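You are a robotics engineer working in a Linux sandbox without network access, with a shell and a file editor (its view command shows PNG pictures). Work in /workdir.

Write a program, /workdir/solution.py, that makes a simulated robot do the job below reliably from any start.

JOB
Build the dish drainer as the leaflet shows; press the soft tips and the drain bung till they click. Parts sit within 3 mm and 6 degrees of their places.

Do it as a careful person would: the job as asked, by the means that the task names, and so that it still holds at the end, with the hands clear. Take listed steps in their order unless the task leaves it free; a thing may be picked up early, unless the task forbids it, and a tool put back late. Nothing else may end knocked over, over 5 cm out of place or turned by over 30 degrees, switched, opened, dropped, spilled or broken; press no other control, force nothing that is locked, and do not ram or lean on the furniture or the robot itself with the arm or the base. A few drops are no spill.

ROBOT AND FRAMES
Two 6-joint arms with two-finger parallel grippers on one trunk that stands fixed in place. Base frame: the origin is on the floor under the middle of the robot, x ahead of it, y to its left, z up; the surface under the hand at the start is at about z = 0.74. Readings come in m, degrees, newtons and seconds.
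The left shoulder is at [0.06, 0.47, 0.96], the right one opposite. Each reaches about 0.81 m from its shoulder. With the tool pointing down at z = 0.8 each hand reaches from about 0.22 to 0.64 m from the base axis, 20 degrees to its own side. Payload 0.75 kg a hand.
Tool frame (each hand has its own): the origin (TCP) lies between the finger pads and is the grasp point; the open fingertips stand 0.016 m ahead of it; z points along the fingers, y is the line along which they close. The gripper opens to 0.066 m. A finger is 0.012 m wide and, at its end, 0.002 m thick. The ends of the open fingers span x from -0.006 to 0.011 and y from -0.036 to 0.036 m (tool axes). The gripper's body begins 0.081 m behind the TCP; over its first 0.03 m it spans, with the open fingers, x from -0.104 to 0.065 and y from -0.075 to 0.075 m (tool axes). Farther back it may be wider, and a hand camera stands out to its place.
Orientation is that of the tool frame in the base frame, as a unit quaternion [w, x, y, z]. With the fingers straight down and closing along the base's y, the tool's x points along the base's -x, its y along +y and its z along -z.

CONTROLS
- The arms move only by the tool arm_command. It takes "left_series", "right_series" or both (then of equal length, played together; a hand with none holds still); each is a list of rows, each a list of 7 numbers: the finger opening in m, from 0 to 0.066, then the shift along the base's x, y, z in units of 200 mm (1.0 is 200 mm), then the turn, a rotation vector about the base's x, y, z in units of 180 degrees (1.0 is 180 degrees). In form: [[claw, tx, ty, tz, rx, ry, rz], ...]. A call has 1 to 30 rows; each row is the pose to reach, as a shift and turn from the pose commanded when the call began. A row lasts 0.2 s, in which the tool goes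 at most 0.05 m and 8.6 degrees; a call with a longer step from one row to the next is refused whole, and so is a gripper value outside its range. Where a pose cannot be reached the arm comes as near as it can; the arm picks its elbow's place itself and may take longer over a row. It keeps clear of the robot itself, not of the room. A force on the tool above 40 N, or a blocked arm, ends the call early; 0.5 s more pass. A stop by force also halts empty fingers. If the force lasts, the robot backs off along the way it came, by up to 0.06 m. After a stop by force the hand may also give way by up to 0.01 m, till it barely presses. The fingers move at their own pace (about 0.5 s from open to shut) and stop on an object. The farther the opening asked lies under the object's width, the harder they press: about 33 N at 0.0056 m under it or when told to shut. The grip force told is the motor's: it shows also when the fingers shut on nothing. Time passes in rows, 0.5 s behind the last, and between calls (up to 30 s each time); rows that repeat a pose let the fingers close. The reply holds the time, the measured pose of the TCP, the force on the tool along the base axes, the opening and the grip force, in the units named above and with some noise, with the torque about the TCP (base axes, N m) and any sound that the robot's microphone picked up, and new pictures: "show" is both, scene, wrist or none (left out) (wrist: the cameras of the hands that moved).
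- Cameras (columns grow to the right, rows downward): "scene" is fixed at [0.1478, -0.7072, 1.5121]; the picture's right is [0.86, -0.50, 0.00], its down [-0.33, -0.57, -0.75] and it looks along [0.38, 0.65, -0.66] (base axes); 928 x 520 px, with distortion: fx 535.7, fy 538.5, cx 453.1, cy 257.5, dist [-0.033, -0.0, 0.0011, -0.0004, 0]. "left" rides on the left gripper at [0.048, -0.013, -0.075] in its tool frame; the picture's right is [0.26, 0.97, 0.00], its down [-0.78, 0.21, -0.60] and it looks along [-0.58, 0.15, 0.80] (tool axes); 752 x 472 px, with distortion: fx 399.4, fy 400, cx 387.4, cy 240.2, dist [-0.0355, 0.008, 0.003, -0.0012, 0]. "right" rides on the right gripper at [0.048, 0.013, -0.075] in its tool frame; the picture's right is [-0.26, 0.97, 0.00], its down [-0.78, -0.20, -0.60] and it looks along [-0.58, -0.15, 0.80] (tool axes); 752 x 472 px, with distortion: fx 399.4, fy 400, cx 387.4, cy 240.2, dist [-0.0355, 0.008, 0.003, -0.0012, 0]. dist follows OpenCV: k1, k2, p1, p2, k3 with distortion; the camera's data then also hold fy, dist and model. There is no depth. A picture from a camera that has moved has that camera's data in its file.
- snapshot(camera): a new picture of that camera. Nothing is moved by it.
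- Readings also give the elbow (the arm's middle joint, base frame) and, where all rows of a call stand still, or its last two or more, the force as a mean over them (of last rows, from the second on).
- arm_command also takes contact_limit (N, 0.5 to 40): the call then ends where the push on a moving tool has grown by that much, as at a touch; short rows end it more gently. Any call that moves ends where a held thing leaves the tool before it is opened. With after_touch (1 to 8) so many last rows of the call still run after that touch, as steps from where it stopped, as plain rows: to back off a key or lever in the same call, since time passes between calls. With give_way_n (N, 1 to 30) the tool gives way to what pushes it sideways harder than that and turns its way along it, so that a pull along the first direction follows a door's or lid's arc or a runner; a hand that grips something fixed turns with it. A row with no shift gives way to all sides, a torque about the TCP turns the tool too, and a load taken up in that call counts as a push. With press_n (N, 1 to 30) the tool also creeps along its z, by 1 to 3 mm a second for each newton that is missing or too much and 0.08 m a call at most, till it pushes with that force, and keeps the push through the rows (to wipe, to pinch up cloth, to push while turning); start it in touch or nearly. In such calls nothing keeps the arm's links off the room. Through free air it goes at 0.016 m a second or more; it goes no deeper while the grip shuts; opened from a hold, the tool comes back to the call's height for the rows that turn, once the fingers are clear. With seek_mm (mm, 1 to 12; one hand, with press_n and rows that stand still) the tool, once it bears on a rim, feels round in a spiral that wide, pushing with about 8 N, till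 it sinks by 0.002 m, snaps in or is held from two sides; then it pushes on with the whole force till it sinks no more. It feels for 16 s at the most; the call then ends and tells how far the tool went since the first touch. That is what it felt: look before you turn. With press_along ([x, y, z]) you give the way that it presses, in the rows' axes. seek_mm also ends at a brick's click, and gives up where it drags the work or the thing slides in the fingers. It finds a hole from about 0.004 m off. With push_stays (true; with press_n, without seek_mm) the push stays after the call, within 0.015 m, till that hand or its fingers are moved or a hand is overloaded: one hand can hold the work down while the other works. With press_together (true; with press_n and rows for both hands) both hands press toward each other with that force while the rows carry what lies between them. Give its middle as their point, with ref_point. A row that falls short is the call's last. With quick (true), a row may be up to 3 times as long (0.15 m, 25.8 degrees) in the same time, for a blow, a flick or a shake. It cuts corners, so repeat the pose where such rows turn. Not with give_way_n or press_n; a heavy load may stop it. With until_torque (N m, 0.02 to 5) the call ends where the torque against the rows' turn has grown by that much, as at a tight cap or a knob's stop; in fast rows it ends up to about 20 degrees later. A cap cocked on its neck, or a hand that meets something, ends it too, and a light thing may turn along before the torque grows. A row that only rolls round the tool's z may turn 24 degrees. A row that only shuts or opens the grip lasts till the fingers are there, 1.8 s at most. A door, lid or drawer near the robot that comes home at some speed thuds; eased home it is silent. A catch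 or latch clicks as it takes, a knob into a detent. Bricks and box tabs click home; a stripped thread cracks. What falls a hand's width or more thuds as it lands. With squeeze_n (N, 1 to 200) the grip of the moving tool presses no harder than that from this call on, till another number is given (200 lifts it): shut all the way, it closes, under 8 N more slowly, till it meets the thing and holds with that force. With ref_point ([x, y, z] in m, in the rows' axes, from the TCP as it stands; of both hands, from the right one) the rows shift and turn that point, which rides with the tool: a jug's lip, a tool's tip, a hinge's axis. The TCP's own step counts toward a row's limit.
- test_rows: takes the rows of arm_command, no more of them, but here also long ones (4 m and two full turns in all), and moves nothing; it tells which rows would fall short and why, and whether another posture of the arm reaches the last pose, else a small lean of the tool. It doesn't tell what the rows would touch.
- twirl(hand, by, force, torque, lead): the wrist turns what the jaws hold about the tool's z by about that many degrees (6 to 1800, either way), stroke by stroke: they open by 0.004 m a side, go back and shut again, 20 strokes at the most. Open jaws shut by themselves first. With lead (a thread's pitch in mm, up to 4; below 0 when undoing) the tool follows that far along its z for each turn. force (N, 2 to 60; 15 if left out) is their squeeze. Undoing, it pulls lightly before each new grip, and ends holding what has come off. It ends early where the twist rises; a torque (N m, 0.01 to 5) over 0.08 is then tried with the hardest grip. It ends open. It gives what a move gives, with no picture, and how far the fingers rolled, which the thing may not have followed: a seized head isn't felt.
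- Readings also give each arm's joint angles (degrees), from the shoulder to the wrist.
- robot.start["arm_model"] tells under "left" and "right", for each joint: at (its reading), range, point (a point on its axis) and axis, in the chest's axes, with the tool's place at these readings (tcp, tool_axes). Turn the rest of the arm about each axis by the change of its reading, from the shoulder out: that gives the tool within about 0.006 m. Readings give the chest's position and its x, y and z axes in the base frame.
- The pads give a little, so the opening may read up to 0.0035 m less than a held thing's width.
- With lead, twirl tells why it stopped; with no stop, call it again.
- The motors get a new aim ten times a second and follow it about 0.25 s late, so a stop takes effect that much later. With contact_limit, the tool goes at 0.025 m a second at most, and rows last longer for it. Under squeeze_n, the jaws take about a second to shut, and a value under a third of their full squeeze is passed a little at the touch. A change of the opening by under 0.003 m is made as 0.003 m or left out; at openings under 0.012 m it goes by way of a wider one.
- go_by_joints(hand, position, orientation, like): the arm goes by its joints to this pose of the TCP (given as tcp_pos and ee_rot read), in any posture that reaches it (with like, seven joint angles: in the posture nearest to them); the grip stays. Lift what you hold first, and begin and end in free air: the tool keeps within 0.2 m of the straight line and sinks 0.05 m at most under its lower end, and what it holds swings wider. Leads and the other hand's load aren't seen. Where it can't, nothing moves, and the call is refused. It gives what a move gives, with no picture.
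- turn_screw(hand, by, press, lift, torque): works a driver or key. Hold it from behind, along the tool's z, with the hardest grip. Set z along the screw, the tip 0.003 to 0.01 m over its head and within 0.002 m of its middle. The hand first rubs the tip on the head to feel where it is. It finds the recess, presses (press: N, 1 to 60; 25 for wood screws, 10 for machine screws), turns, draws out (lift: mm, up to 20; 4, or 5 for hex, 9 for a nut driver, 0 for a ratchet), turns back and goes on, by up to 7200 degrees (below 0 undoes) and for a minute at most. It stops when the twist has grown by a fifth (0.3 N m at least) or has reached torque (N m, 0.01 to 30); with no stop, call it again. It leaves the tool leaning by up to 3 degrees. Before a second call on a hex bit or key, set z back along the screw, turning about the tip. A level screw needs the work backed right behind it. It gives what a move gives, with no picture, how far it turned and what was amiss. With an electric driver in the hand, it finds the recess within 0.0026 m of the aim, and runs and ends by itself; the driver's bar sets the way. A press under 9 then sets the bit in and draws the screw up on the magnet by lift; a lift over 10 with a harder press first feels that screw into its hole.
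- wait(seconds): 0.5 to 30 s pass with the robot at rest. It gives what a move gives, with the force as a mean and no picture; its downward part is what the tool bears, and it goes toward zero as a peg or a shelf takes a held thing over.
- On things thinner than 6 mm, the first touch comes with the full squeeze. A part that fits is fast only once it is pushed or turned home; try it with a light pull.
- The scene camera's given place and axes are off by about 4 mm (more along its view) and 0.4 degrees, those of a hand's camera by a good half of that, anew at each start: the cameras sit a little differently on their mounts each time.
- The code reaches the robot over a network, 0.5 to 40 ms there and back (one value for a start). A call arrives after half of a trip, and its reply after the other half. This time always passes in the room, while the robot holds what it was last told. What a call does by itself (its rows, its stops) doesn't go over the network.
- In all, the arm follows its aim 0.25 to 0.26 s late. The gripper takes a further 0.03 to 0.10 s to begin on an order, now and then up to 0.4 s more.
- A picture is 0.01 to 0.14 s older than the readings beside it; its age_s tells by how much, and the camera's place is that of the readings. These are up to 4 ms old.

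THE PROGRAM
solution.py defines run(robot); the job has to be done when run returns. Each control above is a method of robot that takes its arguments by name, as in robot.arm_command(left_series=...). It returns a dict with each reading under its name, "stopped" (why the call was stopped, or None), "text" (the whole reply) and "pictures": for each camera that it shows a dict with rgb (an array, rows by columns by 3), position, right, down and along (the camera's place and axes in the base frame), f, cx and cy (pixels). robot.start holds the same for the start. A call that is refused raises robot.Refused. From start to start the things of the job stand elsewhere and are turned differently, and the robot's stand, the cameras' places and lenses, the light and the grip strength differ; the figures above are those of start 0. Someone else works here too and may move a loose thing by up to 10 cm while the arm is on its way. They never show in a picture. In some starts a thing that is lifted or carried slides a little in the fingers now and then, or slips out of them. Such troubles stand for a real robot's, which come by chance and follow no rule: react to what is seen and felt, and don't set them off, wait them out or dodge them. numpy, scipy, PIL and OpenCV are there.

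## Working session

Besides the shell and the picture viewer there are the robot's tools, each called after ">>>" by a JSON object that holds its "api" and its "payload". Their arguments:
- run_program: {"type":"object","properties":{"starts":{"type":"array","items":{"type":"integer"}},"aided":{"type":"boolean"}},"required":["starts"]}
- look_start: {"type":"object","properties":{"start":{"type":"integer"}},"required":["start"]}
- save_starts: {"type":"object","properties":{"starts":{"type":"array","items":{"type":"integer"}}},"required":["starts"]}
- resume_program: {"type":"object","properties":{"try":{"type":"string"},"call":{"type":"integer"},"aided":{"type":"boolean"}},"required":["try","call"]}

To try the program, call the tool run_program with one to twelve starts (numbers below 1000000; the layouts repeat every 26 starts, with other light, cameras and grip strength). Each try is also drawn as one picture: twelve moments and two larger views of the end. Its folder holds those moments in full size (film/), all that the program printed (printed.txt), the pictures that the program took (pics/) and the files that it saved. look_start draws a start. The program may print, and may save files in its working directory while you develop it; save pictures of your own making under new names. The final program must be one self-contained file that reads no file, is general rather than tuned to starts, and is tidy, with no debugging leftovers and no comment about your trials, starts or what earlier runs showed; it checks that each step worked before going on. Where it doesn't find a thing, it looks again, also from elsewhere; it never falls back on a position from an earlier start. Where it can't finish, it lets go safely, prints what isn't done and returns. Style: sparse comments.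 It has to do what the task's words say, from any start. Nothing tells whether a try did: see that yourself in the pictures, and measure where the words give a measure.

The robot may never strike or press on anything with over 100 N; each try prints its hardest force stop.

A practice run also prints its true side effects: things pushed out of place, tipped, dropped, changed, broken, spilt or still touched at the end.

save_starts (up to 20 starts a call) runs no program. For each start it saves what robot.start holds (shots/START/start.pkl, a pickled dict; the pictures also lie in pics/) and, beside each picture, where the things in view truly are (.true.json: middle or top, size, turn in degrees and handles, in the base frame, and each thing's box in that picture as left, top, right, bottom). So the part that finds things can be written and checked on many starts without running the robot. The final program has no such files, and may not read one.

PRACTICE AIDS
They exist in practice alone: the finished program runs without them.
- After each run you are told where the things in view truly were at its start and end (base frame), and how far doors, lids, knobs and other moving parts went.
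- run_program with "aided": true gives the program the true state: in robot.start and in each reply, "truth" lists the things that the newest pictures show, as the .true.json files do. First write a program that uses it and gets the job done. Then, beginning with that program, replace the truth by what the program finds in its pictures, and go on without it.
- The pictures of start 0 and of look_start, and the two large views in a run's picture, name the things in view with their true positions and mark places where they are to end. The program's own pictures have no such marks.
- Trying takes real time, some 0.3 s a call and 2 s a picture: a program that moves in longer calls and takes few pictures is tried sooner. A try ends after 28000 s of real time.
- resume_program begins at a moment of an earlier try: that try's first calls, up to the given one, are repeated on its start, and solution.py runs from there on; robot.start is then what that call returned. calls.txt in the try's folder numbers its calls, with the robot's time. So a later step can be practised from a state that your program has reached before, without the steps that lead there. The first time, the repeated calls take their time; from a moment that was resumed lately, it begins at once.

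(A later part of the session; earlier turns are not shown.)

>>> {"api": "run_program", "payload": {"starts": [208,209,210,211,212,213,214,215,216,217,218,219]}}

```text
start 208: the program ran to its end; ended at 1408 s after 763 calls; force stops 0; side effects: none; picture: runs/023_start208/film.png
truly, at the start (base frame, m): plate hoop middle [0.518, 0.368, 0.798], turned -90.0 degrees; plate hoop middle [0.518, 0.332, 0.798], turned -90.0 degrees; plate hoop middle [0.518, 0.296, 0.798], turned -90.0 degrees; plate hoop middle [0.518, 0.26, 0.798], turned -90.0 degrees; plate hoop middle [0.518, 0.224, 0.798], turned -90.0 degrees; plate hoop middle [0.518, 0.188, 0.798], turned -90.0 degrees; bamboo peg middle [0.533, -0.202, 0.802], turned 90.0 degrees; bamboo peg middle [0.533, -0.252, 0.802], turned 90.0 degrees; bamboo peg middle [0.533, -0.302, 0.802], turned 90.0 degrees; bamboo peg middle [0.533, -0.352, 0.802], turned 90.0 degrees; white cutlery cup middle [0.629, -0.431, 0.788], turned -73.0 degrees; teal cutlery cup middle [0.659, -0.251, 0.794], turned 108.0 degrees; orange cup divider middle [0.658, 0.293, 0.803], turned -90.0 degrees; soft peg tip middle [0.361, -0.361, 0.75], turned -105.0 degrees; soft peg tip middle [0.397, -0.266, 0.75], turned -93.0 degrees; soft peg tip middle [0.48, -0.232, 0.762], turned 151.0 degrees
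truly, at the end (base frame, m): plate hoop middle [0.507, -0.032, 0.804], turned -90.0 degrees; plate hoop middle [0.506, 0.002, 0.804], turned -90.0 degrees; plate hoop middle [0.506, 0.032, 0.804], turned -90.0 degrees; plate hoop middle [0.506, 0.064, 0.804], turned -90.0 degrees; plate hoop middle [0.506, 0.096, 0.804], turned -90.0 degrees; plate hoop middle [0.506, 0.128, 0.804], turned -90.0 degrees; bamboo peg middle [0.596, 0.071, 0.808], turned -122.0 degrees; bamboo peg middle [0.596, 0.019, 0.808], turned 165.0 degrees; bamboo peg middle [0.596, 0.123, 0.808], turned -82.0 degrees; bamboo peg middle [0.597, -0.033, 0.808], turned 44.0 degrees; white cutlery cup middle [0.58, -0.105, 0.8], turned -90.0 degrees; teal cutlery cup middle [0.511, -0.105, 0.8], turned 89.0 degrees; orange cup divider middle [0.511, -0.105, 0.813], turned 88.0 degrees; soft peg tip middle [0.596, 0.019, 0.855], turned -34.0 degrees; soft peg tip middle [0.596, 0.071, 0.855], turned 119.0 degrees; soft peg tip middle [0.596, 0.123, 0.855], turned -120.0 degrees
Trouble: the tip is not where it was
The dish drainer is built.

start 209: the program ran to its end; ended at 1370 s after 753 calls; force stops 0; side effects: none; picture: runs/023_start209/film.png
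truly, at the start (base frame, m): plate hoop middle [0.518, 0.368, 0.798], turned -90.0 degrees; plate hoop middle [0.518, 0.332, 0.798], turned -90.0 degrees; plate hoop middle [0.518, 0.296, 0.798], turned -90.0 degrees; plate hoop middle [0.518, 0.26, 0.798], turned -90.0 degrees; plate hoop middle [0.518, 0.224, 0.798], turned -90.0 degrees; plate hoop middle [0.518, 0.188, 0.798], turned -90.0 degrees; bamboo peg middle [0.533, -0.202, 0.802], turned 90.0 degrees; bamboo peg middle [0.533, -0.252, 0.802], turned 90.0 degrees; bamboo peg middle [0.533, -0.302, 0.802], turned 90.0 degrees; bamboo peg middle [0.533, -0.352, 0.802], turned 90.0 degrees; white cutlery cup middle [0.602, -0.207, 0.794], turned 165.0 degrees; teal cutlery cup middle [0.723, -0.378, 0.794], turned 87.0 degrees; orange cup divider middle [0.658, 0.293, 0.803], turned -90.0 degrees; soft peg tip middle [0.377, -0.311, 0.751], turned -54.0 degrees; soft peg tip middle [0.485, -0.204, 0.762], turned -37.0 degrees; soft peg tip middle [0.497, -0.395, 0.762], turned 104.0 degrees
truly, at the end (base frame, m): plate hoop middle [0.506, -0.031, 0.804], turned -90.0 degrees; plate hoop middle [0.506, 0.0, 0.804], turned -90.0 degrees; plate hoop middle [0.506, 0.032, 0.804], turned -90.0 degrees; plate hoop middle [0.506, 0.064, 0.804], turned -90.0 degrees; plate hoop middle [0.507, 0.096, 0.804], turned -90.0 degrees; plate hoop middle [0.506, 0.128, 0.804], turned -90.0 degrees; bamboo peg middle [0.596, 0.071, 0.808], turned -179.0 degrees; bamboo peg middle [0.596, 0.02, 0.808], turned 165.0 degrees; bamboo peg middle [0.596, 0.123, 0.808], turned -76.0 degrees; bamboo peg middle [0.596, -0.033, 0.808], turned 60.0 degrees; white cutlery cup middle [0.58, -0.104, 0.8], turned -179.0 degrees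; teal cutlery cup middle [0.51, -0.105, 0.8], turned 88.0 degrees; orange cup divider middle [0.511, -0.105, 0.813], turned 88.0 degrees; soft peg tip middle [0.596, 0.123, 0.855], turned 91.0 degrees; soft peg tip middle [0.596, 0.02, 0.855], turned 44.0 degrees; soft peg tip middle [0.596, -0.033, 0.855], turned 45.0 degrees
The dish drainer is built.

start 210: the program ran to its end; ended at 1281 s after 711 calls; force stops 0; side effects: none; picture: runs/023_start210/film.png
truly, at the start (base frame, m): plate hoop middle [0.518, 0.368, 0.798], turned -90.0 degrees; plate hoop middle [0.518, 0.332, 0.798], turned -90.0 degrees; plate hoop middle [0.518, 0.296, 0.798], turned -90.0 degrees; plate hoop middle [0.518, 0.26, 0.798], turned -90.0 degrees; plate hoop middle [0.518, 0.224, 0.798], turned -90.0 degrees; plate hoop middle [0.518, 0.188, 0.798], turned -90.0 degrees; bamboo peg middle [0.533, -0.202, 0.802], turned 90.0 degrees; bamboo peg middle [0.533, -0.252, 0.802], turned 90.0 degrees; bamboo peg middle [0.533, -0.302, 0.802], turned 90.0 degrees; bamboo peg middle [0.533, -0.352, 0.802], turned 90.0 degrees; white cutlery cup middle [0.599, -0.213, 0.794], turned 128.0 degrees; teal cutlery cup middle [0.711, -0.349, 0.794], turned 149.0 degrees; orange cup divider middle [0.658, 0.293, 0.803], turned -90.0 degrees; soft peg tip middle [0.492, -0.238, 0.762], turned -103.0 degrees; soft peg tip middle [0.396, -0.254, 0.75], turned -18.0 degrees; soft peg tip middle [0.397, -0.167, 0.75], turned -115.0 degrees
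truly, at the end (base frame, m): plate hoop middle [0.506, -0.032, 0.804], turned -90.0 degrees; plate hoop middle [0.506, 0.001, 0.804], turned -90.0 degrees; plate hoop middle [0.506, 0.033, 0.804], turned -90.0 degrees; plate hoop middle [0.505, 0.065, 0.804], turned -90.0 degrees; plate hoop middle [0.506, 0.097, 0.804], turned -90.0 degrees; plate hoop middle [0.505, 0.129, 0.804], turned -90.0 degrees; bamboo peg middle [0.595, 0.072, 0.808], turned 134.0 degrees; bamboo peg middle [0.596, 0.02, 0.808], turned 166.0 degrees; bamboo peg middle [0.595, 0.124, 0.808], turned -69.0 degrees; bamboo peg middle [0.596, -0.032, 0.808], turned 61.0 degrees; white cutlery cup middle [0.581, -0.105, 0.8], turned 90.0 degrees; teal cutlery cup middle [0.511, -0.104, 0.8], turned 90.0 degrees; orange cup divider middle [0.512, -0.103, 0.813], turned 90.0 degrees; soft peg tip middle [0.596, -0.032, 0.855], turned -51.0 degrees; soft peg tip middle [0.596, 0.02, 0.855], turned 22.0 degrees; soft peg tip middle [0.595, 0.072, 0.855], turned 17.0 degrees
The dish drainer is built.

start 211: the program ran to its end; ended at 1297 s after 719 calls; force stops 0; side effects: none; picture: runs/023_start211/film.png
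truly, at the start (base frame, m): plate hoop middle [0.518, 0.368, 0.798], turned -90.0 degrees; plate hoop middle [0.518, 0.332, 0.798], turned -90.0 degrees; plate hoop middle [0.518, 0.296, 0.798], turned -90.0 degrees; plate hoop middle [0.518, 0.26, 0.798], turned -90.0 degrees; plate hoop middle [0.518, 0.224, 0.798], turned -90.0 degrees; plate hoop middle [0.518, 0.188, 0.798], turned -90.0 degrees; bamboo peg middle [0.533, -0.202, 0.802], turned 90.0 degrees; bamboo peg middle [0.533, -0.252, 0.802], turned 90.0 degrees; bamboo peg middle [0.533, -0.302, 0.802], turned 90.0 degrees; bamboo peg middle [0.533, -0.352, 0.802], turned 90.0 degrees; white cutlery cup middle [0.719, -0.273, 0.794], turned 73.0 degrees; teal cutlery cup middle [0.71, -0.355, 0.794], turned -142.0 degrees; orange cup divider middle [0.658, 0.293, 0.803], turned -90.0 degrees; soft peg tip middle [0.588, -0.382, 0.762], turned 25.0 degrees; soft peg tip middle [0.396, 0.0, 0.75], turned -25.0 degrees; soft peg tip middle [0.502, -0.216, 0.762], turned 87.0 degrees
truly, at the end (base frame, m): plate hoop middle [0.507, -0.031, 0.804], turned -90.0 degrees; plate hoop middle [0.506, 0.0, 0.804], turned -90.0 degrees; plate hoop middle [0.507, 0.033, 0.804], turned -90.0 degrees; plate hoop middle [0.507, 0.064, 0.804], turned -90.0 degrees; plate hoop middle [0.507, 0.097, 0.804], turned -90.0 degrees; plate hoop middle [0.507, 0.129, 0.804], turned -90.0 degrees; bamboo peg middle [0.597, 0.071, 0.808], turned 151.0 degrees; bamboo peg middle [0.597, 0.02, 0.808], turned 166.0 degrees; bamboo peg middle [0.596, 0.123, 0.808], turned -76.0 degrees; bamboo peg middle [0.597, -0.032, 0.808], turned 60.0 degrees; white cutlery cup middle [0.581, -0.104, 0.8], turned -180.0 degrees;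 teal cutlery cup middle [0.511, -0.105, 0.8], turned 88.0 degrees; orange cup divider middle [0.511, -0.104, 0.813], turned 87.0 degrees; soft peg tip middle [0.597, 0.02, 0.855], turned 107.0 degrees; soft peg tip middle [0.597, 0.071, 0.855], turned -31.0 degrees; soft peg tip middle [0.597, -0.032, 0.855], turned 166.0 degrees
The dish drainer is built.

start 212: the program ran to its end; ended at 1292 s after 726 calls; force stops 0; side effects: none; picture: runs/023_start212/film.png
truly, at the start (base frame, m): plate hoop middle [0.518, 0.368, 0.798], turned -90.0 degrees; plate hoop middle [0.518, 0.332, 0.798], turned -90.0 degrees; plate hoop middle [0.518, 0.296, 0.798], turned -90.0 degrees; plate hoop middle [0.518, 0.26, 0.798], turned -90.0 degrees; plate hoop middle [0.518, 0.224, 0.798], turned -90.0 degrees; plate hoop middle [0.518, 0.188, 0.798], turned -90.0 degrees; bamboo peg middle [0.533, -0.202, 0.802], turned 90.0 degrees; bamboo peg middle [0.533, -0.252, 0.802], turned 90.0 degrees; bamboo peg middle [0.533, -0.302, 0.802], turned 90.0 degrees; bamboo peg middle [0.533, -0.352, 0.802], turned 90.0 degrees; white cutlery cup middle [0.763, -0.246, 0.782], turned 11.0 degrees; teal cutlery cup middle [0.695, -0.369, 0.794], turned 103.0 degrees; orange cup divider middle [0.658, 0.293, 0.803], turned -90.0 degrees; soft peg tip middle [0.413, -0.278, 0.762], turned 3.0 degrees; soft peg tip middle [0.386, -0.32, 0.749], turned 70.0 degrees; soft peg tip middle [0.394, -0.211, 0.75], turned -50.0 degrees
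truly, at the end (base frame, m): plate hoop middle [0.506, -0.032, 0.804], turned -90.0 degrees; plate hoop middle [0.506, 0.0, 0.804], turned -90.0 degrees; plate hoop middle [0.506, 0.032, 0.804], turned -90.0 degrees; plate hoop middle [0.506, 0.064, 0.804], turned -90.0 degrees; plate hoop middle [0.506, 0.096, 0.804], turned -90.0 degrees; plate hoop middle [0.506, 0.128, 0.804], turned -90.0 degrees; bamboo peg middle [0.596, 0.071, 0.808], turned 150.0 degrees; bamboo peg middle [0.596, 0.019, 0.808], turned 166.0 degrees; bamboo peg middle [0.596, 0.123, 0.808], turned -16.0 degrees; bamboo peg middle [0.596, -0.033, 0.808], turned 171.0 degrees; white cutlery cup middle [0.58, -0.105, 0.8], turned 90.0 degrees; teal cutlery cup middle [0.51, -0.105, 0.8], turned 88.0 degrees; orange cup divider middle [0.511, -0.105, 0.813], turned 88.0 degrees; soft peg tip middle [0.596, 0.071, 0.855], turned -92.0 degrees; soft peg tip middle [0.596, 0.019, 0.855], turned -139.0 degrees; soft peg tip middle [0.596, 0.123, 0.855], turned 30.0 degrees
The dish drainer is built.

start 213: the program ran to its end; ended at 1228 s after 707 calls; force stops 0; side effects: none; picture: runs/023_start213/film.png
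truly, at the start (base frame, m): plate hoop middle [0.518, 0.368, 0.798], turned -90.0 degrees; plate hoop middle [0.518, 0.332, 0.798], turned -90.0 degrees; plate hoop middle [0.518, 0.296, 0.798], turned -90.0 degrees; plate hoop middle [0.518, 0.26, 0.798], turned -90.0 degrees; plate hoop middle [0.518, 0.224, 0.798], turned -90.0 degrees; plate hoop middle [0.518, 0.188, 0.798], turned -90.0 degrees; bamboo peg middle [0.533, -0.202, 0.802], turned 90.0 degrees; bamboo peg middle [0.533, -0.252, 0.802], turned 90.0 degrees; bamboo peg middle [0.533, -0.302, 0.802], turned 90.0 degrees; bamboo peg middle [0.533, -0.352, 0.802], turned 90.0 degrees; white cutlery cup middle [0.652, -0.196, 0.794], turned -84.0 degrees; teal cutlery cup middle [0.686, -0.286, 0.794], turned 146.0 degrees; orange cup divider middle [0.658, 0.293, 0.803], turned -90.0 degrees; soft peg tip middle [0.582, -0.244, 0.762], turned -151.0 degrees; soft peg tip middle [0.446, -0.454, 0.749], turned 39.0 degrees; soft peg tip middle [0.382, -0.136, 0.75], turned 104.0 degrees
truly, at the end (base frame, m): plate hoop middle [0.506, -0.031, 0.804], turned -90.0 degrees; plate hoop middle [0.507, 0.0, 0.804], turned -90.0 degrees; plate hoop middle [0.507, 0.033, 0.804], turned -90.0 degrees; plate hoop middle [0.506, 0.064, 0.804], turned -90.0 degrees; plate hoop middle [0.507, 0.096, 0.804], turned -90.0 degrees; plate hoop middle [0.507, 0.128, 0.804], turned -90.0 degrees; bamboo peg middle [0.596, 0.071, 0.808], turned 151.0 degrees; bamboo peg middle [0.597, 0.019, 0.808], turned 166.0 degrees; bamboo peg middle [0.596, 0.124, 0.808], turned -59.0 degrees; bamboo peg middle [0.596, -0.033, 0.808], turned 60.0 degrees; white cutlery cup middle [0.581, -0.105, 0.8], turned 1.0 degrees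; teal cutlery cup middle [0.511, -0.105, 0.8], turned 90.0 degrees; orange cup divider middle [0.512, -0.105, 0.813], turned 90.0 degrees; soft peg tip middle [0.597, 0.019, 0.855], turned 175.0 degrees; soft peg tip middle [0.596, 0.124, 0.855], turned 151.0 degrees; soft peg tip middle [0.596, 0.071, 0.855], turned -122.0 degrees
The dish drainer is built.

start 214: the program ran to its end; ended at 1300 s after 723 calls; force stops 0; side effects: none; picture: runs/023_start214/film.png
truly, at the start (base frame, m): plate hoop middle [0.518, 0.418, 0.798], turned -90.0 degrees; plate hoop middle [0.518, 0.382, 0.798], turned -90.0 degrees; plate hoop middle [0.518, 0.346, 0.798], turned -90.0 degrees; plate hoop middle [0.518, 0.31, 0.798], turned -90.0 degrees; plate hoop middle [0.518, 0.274, 0.798], turned -90.0 degrees; plate hoop middle [0.518, 0.238, 0.798], turned -90.0 degrees; bamboo peg middle [0.533, -0.152, 0.802], turned 90.0 degrees; bamboo peg middle [0.533, -0.202, 0.802], turned 90.0 degrees; bamboo peg middle [0.533, -0.252, 0.802], turned 90.0 degrees; bamboo peg middle [0.533, -0.302, 0.802], turned 90.0 degrees; white cutlery cup middle [0.665, -0.152, 0.794], turned -143.0 degrees; teal cutlery cup middle [0.725, -0.236, 0.794], turned 166.0 degrees; orange cup divider middle [0.658, 0.343, 0.803], turned -90.0 degrees; soft peg tip middle [0.477, -0.28, 0.762], turned -180.0 degrees; soft peg tip middle [0.571, -0.3, 0.762], turned 172.0 degrees; soft peg tip middle [0.446, -0.187, 0.762], turned -21.0 degrees
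truly, at the end (base frame, m): plate hoop middle [0.507, 0.018, 0.804], turned -90.0 degrees; plate hoop middle [0.506, 0.05, 0.804], turned -90.0 degrees; plate hoop middle [0.506, 0.082, 0.804], turned -90.0 degrees; plate hoop middle [0.506, 0.114, 0.804], turned -90.0 degrees; plate hoop middle [0.506, 0.146, 0.804], turned -90.0 degrees; plate hoop middle [0.506, 0.178, 0.804], turned -90.0 degrees; bamboo peg middle [0.597, 0.121, 0.808], turned -121.0 degrees; bamboo peg middle [0.597, 0.069, 0.808], turned 165.0 degrees; bamboo peg middle [0.596, 0.173, 0.808], turned -75.0 degrees; bamboo peg middle [0.597, 0.017, 0.808], turned -179.0 degrees; white cutlery cup middle [0.581, -0.055, 0.8], turned 180.0 degrees; teal cutlery cup middle [0.51, -0.055, 0.8], turned 90.0 degrees; orange cup divider middle [0.51, -0.054, 0.813], turned -90.0 degrees; soft peg tip middle [0.596, 0.173, 0.855], turned -62.0 degrees; soft peg tip middle [0.597, 0.017, 0.855], turned -135.0 degrees; soft peg tip middle [0.597, 0.069, 0.855], turned 44.0 degrees
The dish drainer is built.

start 215: the program ran to its end; ended at 1336 s after 722 calls; force stops 0; side effects: none; picture: runs/023_start215/film.png
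truly, at the start (base frame, m): plate hoop middle [0.518, 0.368, 0.798], turned -90.0 degrees; plate hoop middle [0.518, 0.332, 0.798], turned -90.0 degrees; plate hoop middle [0.518, 0.296, 0.798], turned -90.0 degrees; plate hoop middle [0.518, 0.26, 0.798], turned -90.0 degrees; plate hoop middle [0.518, 0.224, 0.798], turned -90.0 degrees; plate hoop middle [0.518, 0.188, 0.798], turned -90.0 degrees; bamboo peg middle [0.533, -0.202, 0.802], turned 90.0 degrees; bamboo peg middle [0.533, -0.252, 0.802], turned 90.0 degrees; bamboo peg middle [0.533, -0.302, 0.802], turned 90.0 degrees; bamboo peg middle [0.533, -0.352, 0.802], turned 90.0 degrees; white cutlery cup middle [0.691, -0.075, 0.794], turned -47.0 degrees; teal cutlery cup middle [0.752, -0.338, 0.79], turned 58.0 degrees; orange cup divider middle [0.658, 0.293, 0.803], turned -90.0 degrees; soft peg tip middle [0.571, -0.355, 0.762], turned -128.0 degrees; soft peg tip middle [0.578, -0.455, 0.75], turned 18.0 degrees; soft peg tip middle [0.409, -0.253, 0.762], turned -132.0 degrees
truly, at the end (base frame, m): plate hoop middle [0.506, -0.032, 0.804], turned -90.0 degrees; plate hoop middle [0.506, 0.0, 0.804], turned -90.0 degrees; plate hoop middle [0.506, 0.032, 0.804], turned -90.0 degrees; plate hoop middle [0.506, 0.063, 0.804], turned -90.0 degrees; plate hoop middle [0.506, 0.096, 0.804], turned -90.0 degrees; plate hoop middle [0.506, 0.128, 0.804], turned -90.0 degrees; bamboo peg middle [0.596, 0.071, 0.808], turned 133.0 degrees; bamboo peg middle [0.596, 0.123, 0.808], turned -16.0 degrees; bamboo peg middle [0.596, -0.033, 0.808], turned 60.0 degrees; white cutlery cup middle [0.581, -0.105, 0.8], turned 0.0 degrees; teal cutlery cup middle [0.511, -0.105, 0.8], turned 89.0 degrees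; orange cup divider middle [0.511, -0.105, 0.813], turned 89.0 degrees; soft peg tip middle [0.596, -0.033, 0.855], turned -46.0 degrees; soft peg tip middle [0.596, 0.071, 0.855], turned -120.0 degrees; soft peg tip middle [0.596, 0.019, 0.855], turned -58.0 degrees; soft peg tip middle [0.596, 0.123, 0.855], turned 178.0 degrees
The dish drainer is built.

start 216: the program ran to its end; ended at 1249 s after 720 calls; force stops 0; side effects: none; picture: runs/023_start216/film.png
truly, at the start (base frame, m): plate hoop middle [0.518, 0.368, 0.798], turned -90.0 degrees; plate hoop middle [0.518, 0.332, 0.798], turned -90.0 degrees; plate hoop middle [0.518, 0.296, 0.798], turned -90.0 degrees; plate hoop middle [0.518, 0.26, 0.798], turned -90.0 degrees; plate hoop middle [0.518, 0.224, 0.798], turned -90.0 degrees; plate hoop middle [0.518, 0.188, 0.798], turned -90.0 degrees; bamboo peg middle [0.533, -0.202, 0.802], turned 90.0 degrees; bamboo peg middle [0.533, -0.252, 0.802], turned 90.0 degrees; bamboo peg middle [0.533, -0.302, 0.802], turned 90.0 degrees; bamboo peg middle [0.533, -0.352, 0.802], turned 90.0 degrees; white cutlery cup middle [0.656, -0.196, 0.794], turned -175.0 degrees; teal cutlery cup middle [0.665, -0.384, 0.794], turned -113.0 degrees; orange cup divider middle [0.658, 0.293, 0.803], turned -90.0 degrees; soft peg tip middle [0.565, -0.318, 0.762], turned -9.0 degrees; soft peg tip middle [0.561, -0.385, 0.762], turned 84.0 degrees; soft peg tip middle [0.574, -0.264, 0.762], turned -36.0 degrees
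truly, at the end (base frame, m): plate hoop middle [0.506, -0.032, 0.804], turned -90.0 degrees; plate hoop middle [0.506, 0.0, 0.804], turned -90.0 degrees; plate hoop middle [0.506, 0.032, 0.804], turned -90.0 degrees; plate hoop middle [0.506, 0.064, 0.804], turned -90.0 degrees; plate hoop middle [0.506, 0.096, 0.804], turned -90.0 degrees; plate hoop middle [0.505, 0.128, 0.804], turned -90.0 degrees; bamboo peg middle [0.596, 0.071, 0.808], turned 134.0 degrees; bamboo peg middle [0.596, 0.123, 0.808], turned -59.0 degrees; bamboo peg middle [0.596, -0.033, 0.808], turned 180.0 degrees; white cutlery cup middle [0.581, -0.105, 0.8], turned 180.0 degrees; teal cutlery cup middle [0.51, -0.105, 0.8], turned -91.0 degrees; orange cup divider middle [0.511, -0.105, 0.813], turned 89.0 degrees; soft peg tip middle [0.596, -0.033, 0.855], turned 75.0 degrees; soft peg tip middle [0.596, 0.071, 0.855], turned 73.0 degrees; soft peg tip middle [0.596, 0.019, 0.855], turned -45.0 degrees; soft peg tip middle [0.596, 0.123, 0.855], turned -92.0 degrees
The dish drainer is built.

start 217: the program ran to its end; ended at 1374 s after 776 calls; force stops 0; side effects: none; picture: runs/023_start217/film.png
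truly, at the start (base frame, m): plate hoop middle [0.518, 0.368, 0.798], turned -90.0 degrees; plate hoop middle [0.518, 0.332, 0.798], turned -90.0 degrees; plate hoop middle [0.518, 0.296, 0.798], turned -90.0 degrees; plate hoop middle [0.518, 0.26, 0.798], turned -90.0 degrees; plate hoop middle [0.518, 0.224, 0.798], turned -90.0 degrees; plate hoop middle [0.518, 0.188, 0.798], turned -90.0 degrees; bamboo peg middle [0.533, -0.202, 0.802], turned 90.0 degrees; bamboo peg middle [0.533, -0.252, 0.802], turned 90.0 degrees; bamboo peg middle [0.533, -0.302, 0.802], turned 90.0 degrees; bamboo peg middle [0.533, -0.352, 0.802], turned 90.0 degrees; white cutlery cup middle [0.63, -0.319, 0.794], turned 76.0 degrees; teal cutlery cup middle [0.608, -0.43, 0.782], turned -17.0 degrees; orange cup divider middle [0.658, 0.293, 0.803], turned -90.0 degrees; soft peg tip middle [0.398, -0.123, 0.75], turned 132.0 degrees; soft peg tip middle [0.397, -0.237, 0.75], turned 3.0 degrees; soft peg tip middle [0.569, -0.308, 0.762], turned 127.0 degrees
truly, at the end (base frame, m): plate hoop middle [0.507, -0.033, 0.804], turned -90.0 degrees; plate hoop middle [0.507, -0.001, 0.804], turned -90.0 degrees; plate hoop middle [0.506, 0.031, 0.804], turned -90.0 degrees; plate hoop middle [0.506, 0.063, 0.804], turned -90.0 degrees; plate hoop middle [0.506, 0.095, 0.804], turned -90.0 degrees; plate hoop middle [0.506, 0.127, 0.804], turned -90.0 degrees; bamboo peg middle [0.597, 0.07, 0.808], turned 151.0 degrees; bamboo peg middle [0.597, 0.019, 0.808], turned 165.0 degrees; bamboo peg middle [0.596, 0.122, 0.808], turned -16.0 degrees; bamboo peg middle [0.597, -0.033, 0.808], turned 59.0 degrees; white cutlery cup middle [0.581, -0.106, 0.8], turned 90.0 degrees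; teal cutlery cup middle [0.511, -0.105, 0.8], turned -90.0 degrees; orange cup divider middle [0.512, -0.105, 0.813], turned 90.0 degrees; soft peg tip middle [0.597, 0.07, 0.855], turned -90.0 degrees; soft peg tip middle [0.597, 0.019, 0.855], turned 55.0 degrees; soft peg tip middle [0.597, -0.033, 0.855], turned -166.0 degrees
Trouble: the tip is not where it was
The dish drainer is built.

start 218: the program ran to its end; ended at 1237 s after 693 calls; force stops 0; side effects: none; picture: runs/023_start218/film.png
truly, at the start (base frame, m): plate hoop middle [0.518, 0.368, 0.798], turned -90.0 degrees; plate hoop middle [0.518, 0.332, 0.798], turned -90.0 degrees; plate hoop middle [0.518, 0.296, 0.798], turned -90.0 degrees; plate hoop middle [0.518, 0.26, 0.798], turned -90.0 degrees; plate hoop middle [0.518, 0.224, 0.798], turned -90.0 degrees; plate hoop middle [0.518, 0.188, 0.798], turned -90.0 degrees; bamboo peg middle [0.533, -0.202, 0.802], turned 90.0 degrees; bamboo peg middle [0.533, -0.252, 0.802], turned 90.0 degrees; bamboo peg middle [0.533, -0.302, 0.802], turned 90.0 degrees; bamboo peg middle [0.533, -0.352, 0.802], turned 90.0 degrees; white cutlery cup middle [0.614, -0.27, 0.794], turned -104.0 degrees; teal cutlery cup middle [0.611, -0.373, 0.794], turned -164.0 degrees; orange cup divider middle [0.658, 0.293, 0.803], turned -90.0 degrees; soft peg tip middle [0.432, -0.249, 0.762], turned -96.0 degrees; soft peg tip middle [0.417, -0.362, 0.762], turned 108.0 degrees; soft peg tip middle [0.495, -0.21, 0.762], turned 54.0 degrees
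truly, at the end (base frame, m): plate hoop middle [0.506, -0.032, 0.804], turned -90.0 degrees; plate hoop middle [0.507, 0.0, 0.804], turned -90.0 degrees; plate hoop middle [0.506, 0.032, 0.804], turned -90.0 degrees; plate hoop middle [0.507, 0.064, 0.804], turned -90.0 degrees; plate hoop middle [0.506, 0.096, 0.804], turned -90.0 degrees; plate hoop middle [0.506, 0.128, 0.804], turned -90.0 degrees; bamboo peg middle [0.596, 0.071, 0.808], turned 152.0 degrees; bamboo peg middle [0.597, 0.019, 0.808], turned 168.0 degrees; bamboo peg middle [0.596, 0.123, 0.808], turned -77.0 degrees; bamboo peg middle [0.596, -0.033, 0.808], turned 44.0 degrees; white cutlery cup middle [0.58, -0.105, 0.8], turned 1.0 degrees; teal cutlery cup middle [0.511, -0.105, 0.8], turned -90.0 degrees; orange cup divider middle [0.511, -0.105, 0.813], turned 90.0 degrees; soft peg tip middle [0.597, 0.071, 0.855], turned 17.0 degrees; soft peg tip middle [0.596, -0.033, 0.855], turned -87.0 degrees; soft peg tip middle [0.597, 0.019, 0.855], turned 14.0 degrees
The dish drainer is built.

start 219: the program ran to its end; ended at 1448 s after 783 calls; force stops 0; side effects: none; picture: runs/023_start219/film.png
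truly, at the start (base frame, m): plate hoop middle [0.518, 0.368, 0.798], turned -90.0 degrees; plate hoop middle [0.518, 0.332, 0.798], turned -90.0 degrees; plate hoop middle [0.518, 0.296, 0.798], turned -90.0 degrees; plate hoop middle [0.518, 0.26, 0.798], turned -90.0 degrees; plate hoop middle [0.518, 0.224, 0.798], turned -90.0 degrees; plate hoop middle [0.518, 0.188, 0.798], turned -90.0 degrees; bamboo peg middle [0.533, -0.202, 0.802], turned 90.0 degrees; bamboo peg middle [0.533, -0.252, 0.802], turned 90.0 degrees; bamboo peg middle [0.533, -0.302, 0.802], turned 90.0 degrees; bamboo peg middle [0.533, -0.352, 0.802], turned 90.0 degrees; white cutlery cup middle [0.711, -0.271, 0.794], turned -77.0 degrees; teal cutlery cup middle [0.699, -0.381, 0.794], turned -171.0 degrees; orange cup divider middle [0.658, 0.293, 0.803], turned -90.0 degrees; soft peg tip middle [0.395, -0.093, 0.75], turned -179.0 degrees; soft peg tip middle [0.415, -0.407, 0.75], turned -90.0 degrees; soft peg tip middle [0.48, -0.242, 0.762], turned 157.0 degrees
truly, at the end (base frame, m): plate hoop middle [0.506, -0.032, 0.804], turned -90.0 degrees; plate hoop middle [0.507, 0.0, 0.804], turned -90.0 degrees; plate hoop middle [0.507, 0.032, 0.804], turned -90.0 degrees; plate hoop middle [0.507, 0.064, 0.804], turned -90.0 degrees; plate hoop middle [0.507, 0.096, 0.804], turned -90.0 degrees; plate hoop middle [0.507, 0.128, 0.804], turned -90.0 degrees; bamboo peg middle [0.596, 0.072, 0.808], turned 151.0 degrees; bamboo peg middle [0.597, 0.019, 0.808], turned 167.0 degrees; bamboo peg middle [0.597, 0.123, 0.808], turned -16.0 degrees; bamboo peg middle [0.597, -0.032, 0.808], turned 166.0 degrees; white cutlery cup middle [0.582, -0.104, 0.8], turned 0.0 degrees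; teal cutlery cup middle [0.511, -0.104, 0.8], turned 89.0 degrees; orange cup divider middle [0.512, -0.104, 0.813], turned 89.0 degrees; soft peg tip middle [0.596, 0.072, 0.855], turned -45.0 degrees; soft peg tip middle [0.597, -0.032, 0.855], turned -141.0 degrees; soft peg tip middle [0.597, 0.019, 0.855], turned 28.0 degrees
Trouble: the right arm was stopped: stopped in row 6 (right hand): the held thing left the tool; the commanded pose is now the measured one
The dish drainer is built.
```

```bash
cd /workdir; python3 sm.py 023; for d in runs/023*; do echo $d $(grep -c "snap" $d/log.txt) $(grep -c STRAIGHTEN $d/log.txt) $(grep '!!' $d/log.txt | grep -v "snap" | cut -c1-110 | tr '\n' ';'); done; grep -h "check the drain" runs/023*/log.txt | cut -c1-130 | awk 'NR%2==0'
```

```text
start208  Bf__s P>>s Ps P>s Ps T_! T?s Ts T_s Ts Hs Hs Hs Hs Hs Hs Ws Cs D>s 1408s [] 
start209  B_s Ps Ps P>s Ps T_s Ts T_s Ts Hs Hs Hs Hs Hs Hs Ws Cf_s D>s 1370s [] 
start210  B_s Ps Ps P>s Ps T_s Ts T_s Ts Hs Hs Hs Hs Hs Hs Wss Cs D>s 1281s [] 
start211  B_s Ps Ps P>s Ps Ts Ts T_s Ts Hs Hs Hs Hs Hs Hs Ws C_s D>s 1297s [] 
start212  B?_s Ps Ps P>s Ps Ts Ts T_s Ts Hs Hs Hs Hs Hs Hs Ws Cs D>s 1292s [] 
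start213  Bf__s Ps Ps P>s Ps Ts Ts T_s Ts Hs Hs Hss Hs Hs Hs Ws Cs D>s 1228s [] 
start214  B_s P>s Ps P>s Ps T_s Ts T_s Ts Hs Hs Hs Hs Hs Hs Ws C_s Ds 1300s [] 
start215  B_s Ps Ps P>s Ps Ts Ts T_s Ts Hs Hs Hs Hs Hs Hs Ws Cf_s D>s 1336s [] 
start216  Bs Pss Pss P>s Ps Ts Ts T_s Ts Hs Hs Hss Hss Hs Hs Ws Cs D>s 1249s [] 
start217  Bf_s Ps Ps P>s Ps T_s Ts T_! T?s Ts Hs Hs Hs Hs Hs Hs Ws Cs D>s 1374s [] 
start218  B_s Ps Ps P>s Ps Ts Ts T_s Ts Hs Hs Hs Hs Hs Hs Ws Cs D>s 1237s [] 
start219  B_s Ps Ps P>s Ps T_s T_s T_s Ts Hs Hs Hs Hs Hs Hs W#! W?s C_?s D>>>>>>>>>>s 1448s [] 
runs/023_start208 5 2
runs/023_start209 5 1
runs/023_start210 5 0
runs/023_start211 5 1
runs/023_start212 5 2
runs/023_start213 5 1
runs/023_start214 5 2
runs/023_start215 5 0
runs/023_start216 5 1
runs/023_start217 5 3
runs/023_start218 5 2
runs/023_start219 5 0 590 1068| !! stopped in row 6 (right hand): the held thing left the tool; the commanded pose is now the None;
758 1389|  check the drain bung share 0.77 support 40 [-0.25  0.29  0.86  0.23 -0.5   0.  ] [0.57 0.46 0.73]
749 1354|  check the drain bung share 0.75 support 34 [ 0.15  0.47  0.58  1.29 -0.73  0.  ] [0.53 0.61 0.57]
709 1277|  check the drain bung share 0.81 support 37 [-0.16  0.33  0.59  0.42  0.12  0.  ] [0.64 0.48 0.76]
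717 1293|  check the drain bung share 0.71 support 40 [-0.33  0.81  1.87  2.16 -1.22 -0.  ] [0.49 0.42 0.58]
724 1288|  check the drain bung share 0.77 support 43 [-0.22  0.58  1.64  0.32 -1.77 -0.  ] [0.64 0.55 1.06]
705 1224|  check the drain bung share 0.86 support 43 [-0.48  1.23  1.87  1.03 -1.41 -0.  ] [0.58 0.5  0.61]
721 1297|  check the drain bung share 0.76 support 49 [ 0.11  0.07  0.36  0.78  0.13 -0.  ] [0.48 0.38 0.39]
720 1333|  check the drain bung share 0.82 support 39 [-0.88  0.83  1.58  0.32 -0.75 -0.  ] [0.73 0.56 1.07]
718 1246|  check the drain bung share 0.81 support 38 [-0.47  0.7   1.42  0.28 -1.02  0.  ] [0.59 0.45 0.67]
774 1371|  check the drain bung share 0.90 support 38 [ 0.82 -0.06  0.36  0.84 -0.42 -0.  ] [0.44 0.38 0.65]
691 1234|  check the drain bung share 0.84 support 40 [ 0.03  0.34 -0.15  1.29  0.11 -0.  ] [0.43 0.41 0.64]
781 1444|  check the drain bung share 0.92 support 48 [ 0.    0.77  0.97  1.08 -1.68 -0.  ] [0.53 0.52 0.74]
```

View /workdir/runs/023_start219/film.png

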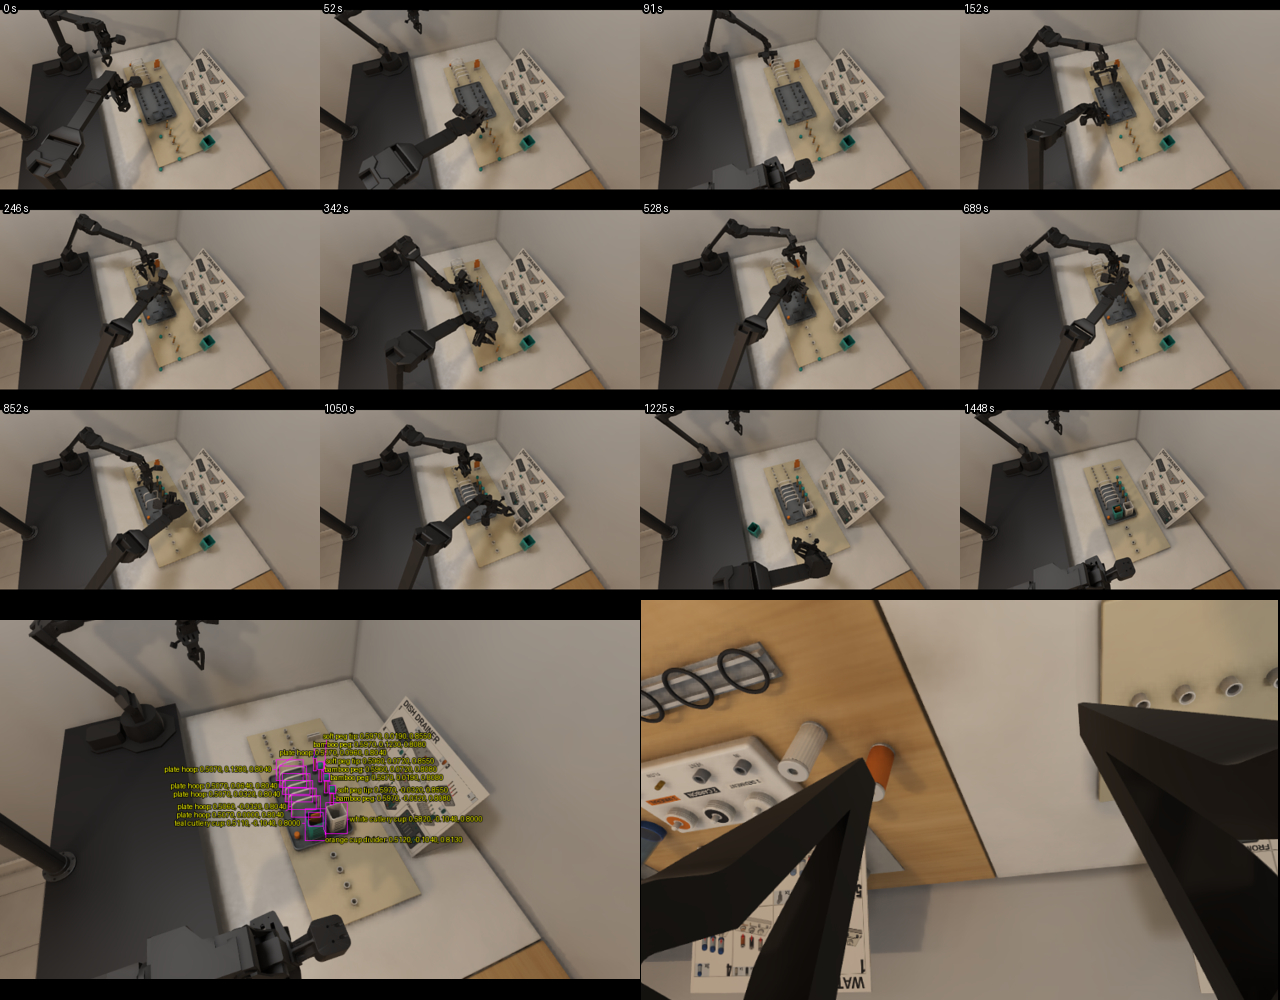

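```bash
cd /workdir && awk -F'[ |]' '$1>=578 && $1<=612' runs/023_start219/log.txt | grep -v "look \|settle" | cut -c1-190; echo ...; awk '/===== the divider/,0' runs/023_start219/log.txt | grep -v "look \|settle\|check" | cut -c1-170 | head -90
```

```text
580 1043|  check hoop 1 share 0.86 support 111 [ 0.43 -1.24 -0.21 -0.83 -0.32  0.06] [0.38 0.52 0.16]
580 1043| ===== the white cup
580 1043|   travel right 1 1.0 [  12.51   43.72   53.27    3.71   59.55 -101.79]
581 1046|   travel right 1 1.0 [  32.97   46.11   62.86  -54.33   54.02 -138.31]
582 1050|   inspect white cup [ 182.93 -274.9    54.64] [ 0. -0.  1.] share 0.92 rival 0.00 1
582 1050| PICK white cup right 1.1 [15.73 57.63 47.06  0.94 43.36  9.49] [-0.57  0.   -0.82] [-0.98  0.   78.64]
582 1050|   travel right 1 1.0 [15.93 47.8  58.93  0.59 41.34 10.  ]
584 1058|   confirm white cup share 0.83 support 58 [ 0.68 -0.2  -0.04 -0.3   0.33 -0.14]
588 1064|  grasp white cup right width 51.2 [ 2.26 -0.03  0.67  0.15 -0.2  -0.1 ]
590 1068| !! stopped in row 6 (right hand): the held thing left the tool; the commanded pose is now the None
590 1068| TROUBLE the right arm was stopped: stopped in row 6 (right hand): the held thing left the tool; the commanded pose is now the measured one
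594 1072| ===== the white cup
594 1072|   travel left 1 1.0 [  5. -25. 115.   0.  80.   0.]
596 1077|   travel right 1 1.0 [ -5. -25. 115.   0.  80.   0.]
597 1081|   travel right 1 1.0 [ 5.15 34.3  59.74 35.69 66.93 76.96]
599 1086|   travel right 1 1.0 [ 37.94  47.52  45.63 -22.35  75.18 101.8 ]
600 1089|   spot white cup [ 189.3 -288.8   44. ] 2 (array([ 191.68, -267.7 ,   55.19]), array([0., 0., 1.]), '0.93 285')
600 1089| found white cup (array([ 191.68, -267.7 ,   55.19]), array([0., 0., 1.]))
600 1089|   travel right 1 1.0 [19.68 48.92 43.61  3.13 64.4  83.58]
601 1091|   travel right 1 1.0 [ -1.02  55.12  42.72  51.76  63.39 140.15]
602 1095|   inspect white cup [ 192.35 -267.44   54.66] [ 0. -0.  1.] share 0.89 rival 0.00 1
602 1095| PICK white cup right 1.2 [16.71 55.21 56.43 -6.46 26.79 17.82] [-0.71  0.   -0.71] [-2.12  0.   78.36]
602 1095|   travel right 2 1.0 [17.1  45.23 69.53 -8.73 23.82 20.44]
604 1102|   confirm white cup share 0.73 support 54 [ 0.08 -1.33 -0.29 -0.19  0.72  0.17]
609 1110|  grasp white cup right width 51.2 [ 1.13  0.39 -0.01  0.11 -0.27  0.42]
611 1113| NEXT seat 0.6
611 1113|   travel right 2 1.0 [ 21.03  56.33  46.82  51.14  67.57 -80.64]
...
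688 1277| ===== the divider
688 1277| PICK divider left 4.0 [ -24.76   45.83   97.37  139.4    32.4  -155.24] [-0.91  0.   -0.42] [-14.89   0.    51.52]
688 1277|   travel left 3 1.0 [ -27.18   38.95  107.74  139.3    35.9  -157.55]
690 1284|   confirm divider share 1.00 support 22 [ 0.02 -0.35 -0.    0.   -0.02 -0.31]
702 1299|  grasp divider left width 2.2 [-1.85  0.12 -7.56  0.16  0.84  0.45]
704 1303| NEXT pass 3.3
704 1303|   travel left 3 1.0 [-44.95  25.26  79.24 -43.04  54.27  73.44]
706 1310|   travel right 1 1.0 [  28.08   37.79   61.82   58.81   87.02 -146.51]
708 1314|   measure divider 2 share 0.92 support 93 [-1.65  0.25 -0.87 -0.11 -0.42  0.39] [0.12 0.07 0.16]
708 1314| NEXT pass 3.2
708 1314|   travel left 1 1.0 [-42.73  34.78  63.21 -43.57  74.39  85.23]
710 1317|   travel right 1 1.0 [  27.99   36.1    51.6    46.88   92.34 -139.67]
711 1319|   measure divider 2 share 0.77 support 77 [-0.29 -0.01 -0.1  -0.03  0.07 -0.07] [0.16 0.07 0.18]
711 1319| NEXT pass 3.2
711 1319|   travel left 1 1.0 [-42.72  34.79  63.2  -43.59  74.41  85.25]
713 1321|   travel right 1 1.0 [  27.96   36.05   51.66   46.89   92.36 -139.7 ]
714 1322|   measure divider 2 share 0.75 support 75 [-0.16 -0.03 -0.01  0.06 -0.03 -0.12] [0.17 0.07 0.2 ]
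714 1322| NEXT pass 3.2
714 1322|   travel left 1 1.0 [-42.73  34.79  63.2  -43.59  74.41  85.24]
716 1324|   travel right 1 1.0 [  27.97   36.01   51.82   46.89   92.27 -139.78]
717 1326|   measure divider 2 share 0.73 support 74 [ 0.05  0.02  0.22  0.04  0.07 -0.13] [0.16 0.07 0.19]
717 1326| NEXT pass 3.2
717 1326|   travel left 1 1.0 [-45.    25.25  79.26 -43.03  54.29  73.41]
719 1328|   travel right 1 1.0 [  33.44   44.11   39.79   43.12   99.43 -115.14]
720 1330|   measure divider 2 share 0.88 support 88 [ 0.15 -0.04 -0.15  0.04 -0.12 -0.01] [0.14 0.07 0.15]
720 1330| NEXT pass 3.2
720 1330|   travel right 1 1.0 [ -5. -25. 115.   0.  80.   0.]
721 1336|   travel left 1 1.0 [-42.76  34.79  63.18 -43.56  74.41  85.18]
723 1339|   travel right 1 1.0 [ 24.89  49.32  56.18  79.75  96.2  144.68]
724 1344|   measure divider 2 share 0.91 support 83 [ 0.42  0.12 -0.31 -0.35  0.21  0.5 ] [0.13 0.07 0.15]
724 1344| NEXT pass 3.2
724 1344|   travel left 1 1.0 [-42.76  34.8   63.16 -43.58  74.42  85.2 ]
726 1346|   travel right 1 1.0 [ 24.83  49.72  55.67  79.74  96.29 144.77]
727 1348|   measure divider 2 share 0.86 support 78 [ 0.32  0.09 -0.3  -0.16 -0.02  0.38] [0.14 0.08 0.16]
727 1348| NEXT pass 3.2
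727 1348|   travel left 1 1.0 [-42.76  34.8   63.16 -43.58  74.42  85.2 ]
729 1350|   travel right 1 1.0 [ 24.85  33.78  81.04  82.23  80.66 116.15]
730 1352|   measure divider 2 share 0.80 support 74 [-0.88 -0.16  0.54  0.4  -0.16 -0.71] [0.14 0.07 0.16]
730 1352| NEXT pass 3.2
730 1352|   travel left 1 1.0 [-42.75  34.79  63.18 -43.58  74.42  85.21]
732 1354|   travel right 1 1.0 [ 24.99  49.8   55.57  79.76  96.24 144.85]
733 1356|   measure divider 2 share 0.87 support 78 [ 0.68  0.06 -0.69 -0.32  0.16  0.46] [0.15 0.08 0.16]
733 1356| NEXT pass 3.2
733 1356|   travel left 1 1.0 [-42.75  34.79  63.18 -43.58  74.42  85.21]
735 1358|   travel right 1 1.0 [ 24.84  49.14  55.48  79.76  96.58 145.54]
736 1359|   measure divider 2 share 0.88 support 79 [ 0.16  0.05 -0.17 -0.08  0.03  0.24] [0.13 0.08 0.16]
736 1359|   travel right 2 1.0 [52.    4.86 89.43  8.79 49.76 -6.88]
739 1368|   measure divider 1 share 0.88 support 35 [-0.17 -0.22 -0.45  0.43 -0.52 -1.22] [0.7  0.24 0.59]
743 1374|  grasp divider right width 2.2 [ 0.46  2.41  1.77  0.15 -0.22 -0.1 ]
746 1379| NEXT seat 0.5
746 1379|   travel right 2 1.0 [41.07 39.31 50.44 -9.22 78.24 46.97]
748 1383|   travel left 2 1.0 [-36.91  52.6   33.24 -31.63  74.27  62.11]
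750 1387|   measure divider 2 share 0.88 support 106 [-1.04 -0.04 -1.54 -0.29 -0.81 -1.5 ] [0.16 0.22 0.2 ]
750 1387|   confirm teal cup share 0.61 support 52 [ 0.9  -0.46 -0.23  0.08  0.08 -0.38]
752 1390|  sink step 3.0 force 1.6 height 83.8 [-0.22 -0.12] 0.0022
753 1391|  sink step 3.0 force 1.6 height 80.7 [0.33 0.77] 0.0022
754 1392|  sink step 3.2 force 1.6 height 76.1 [-0.72  0.17] 0.0022
755 1394|  sink step 4.6 force 1.6 height 70.6 [-0.58  0.47] 0.0022
756 1395|  sink step 6.3 force 1.6 height 64.0 [-0.04  0.86] 0.0022
757 1396|  sink step 8.2 force 1.6 height 55.8 [0.15 0.65] 0.0022
758 1397|  sink step 10.7 force 1.6 height 43.3 [-0.37  0.51] 0.0022
759 1399|  sink step 14.5 force 1.6 height 28.9 [-0.01  0.18] 0.0022
760 1400|  sink step 11.7 force 1.6 height 17.1 [0.08 0.49] 0.0022
761 1401|  sink step 8.1 force 1.6 height 9.2 [0.13 0.58] 0.0022
762 1402|  sink step 5.7 force 1.7 height 2.7 [-0.06  0.64] 0.0022
763 1404|  sink step 3.8 force 1.6 height 1.1 [0.2  0.86] 0.0022
764 1405|  sink step 3.3 force 3.0 height 0.7 [1.01 1.32] 0.0022
767 1407|   measure divider 2 share 0.56 support 16 [-3.5  -0.33  0.38 -0.22 -2.15 -0.29] [1.57 1.24 0.87]
767 1407|  bottomed True [1.02 0.29 2.41]
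773 1414|   travel left 1 1.0 [-20.51  29.47  79.79 -29.96  67.08  54.85]
774 1416|   travel right 1 1.0 [ -5. -25. 115.   0.  80.   0.]
775 1420|   travel left 1 1.0 [-61.68  43.19  53.84  18.41  61.98 -46.23]
776 1423|   travel left 1 1.0 [  5. -25. 115.   0.  80.   0.]
777 1428|   travel right 1 1.0 [ 36.65  43.02  56.39  20.68  56.92 -94.76]
779 1434|   travel right 1 1.0 [ 57.19  47.87  45.64 -20.64  85.    87.19]
780 1440|   travel right 1 1.0 [ -5. -25. 115.   0.  80.   0.]
781 1444|   travel left 1 1.0 [  5. -25. 115.   0.  80.   0.]
782 1446|   travel right 1 1.0 [ -5. -25. 115.   0.  80.   0.]
783 1448| END [] cpu 52.02654393
```

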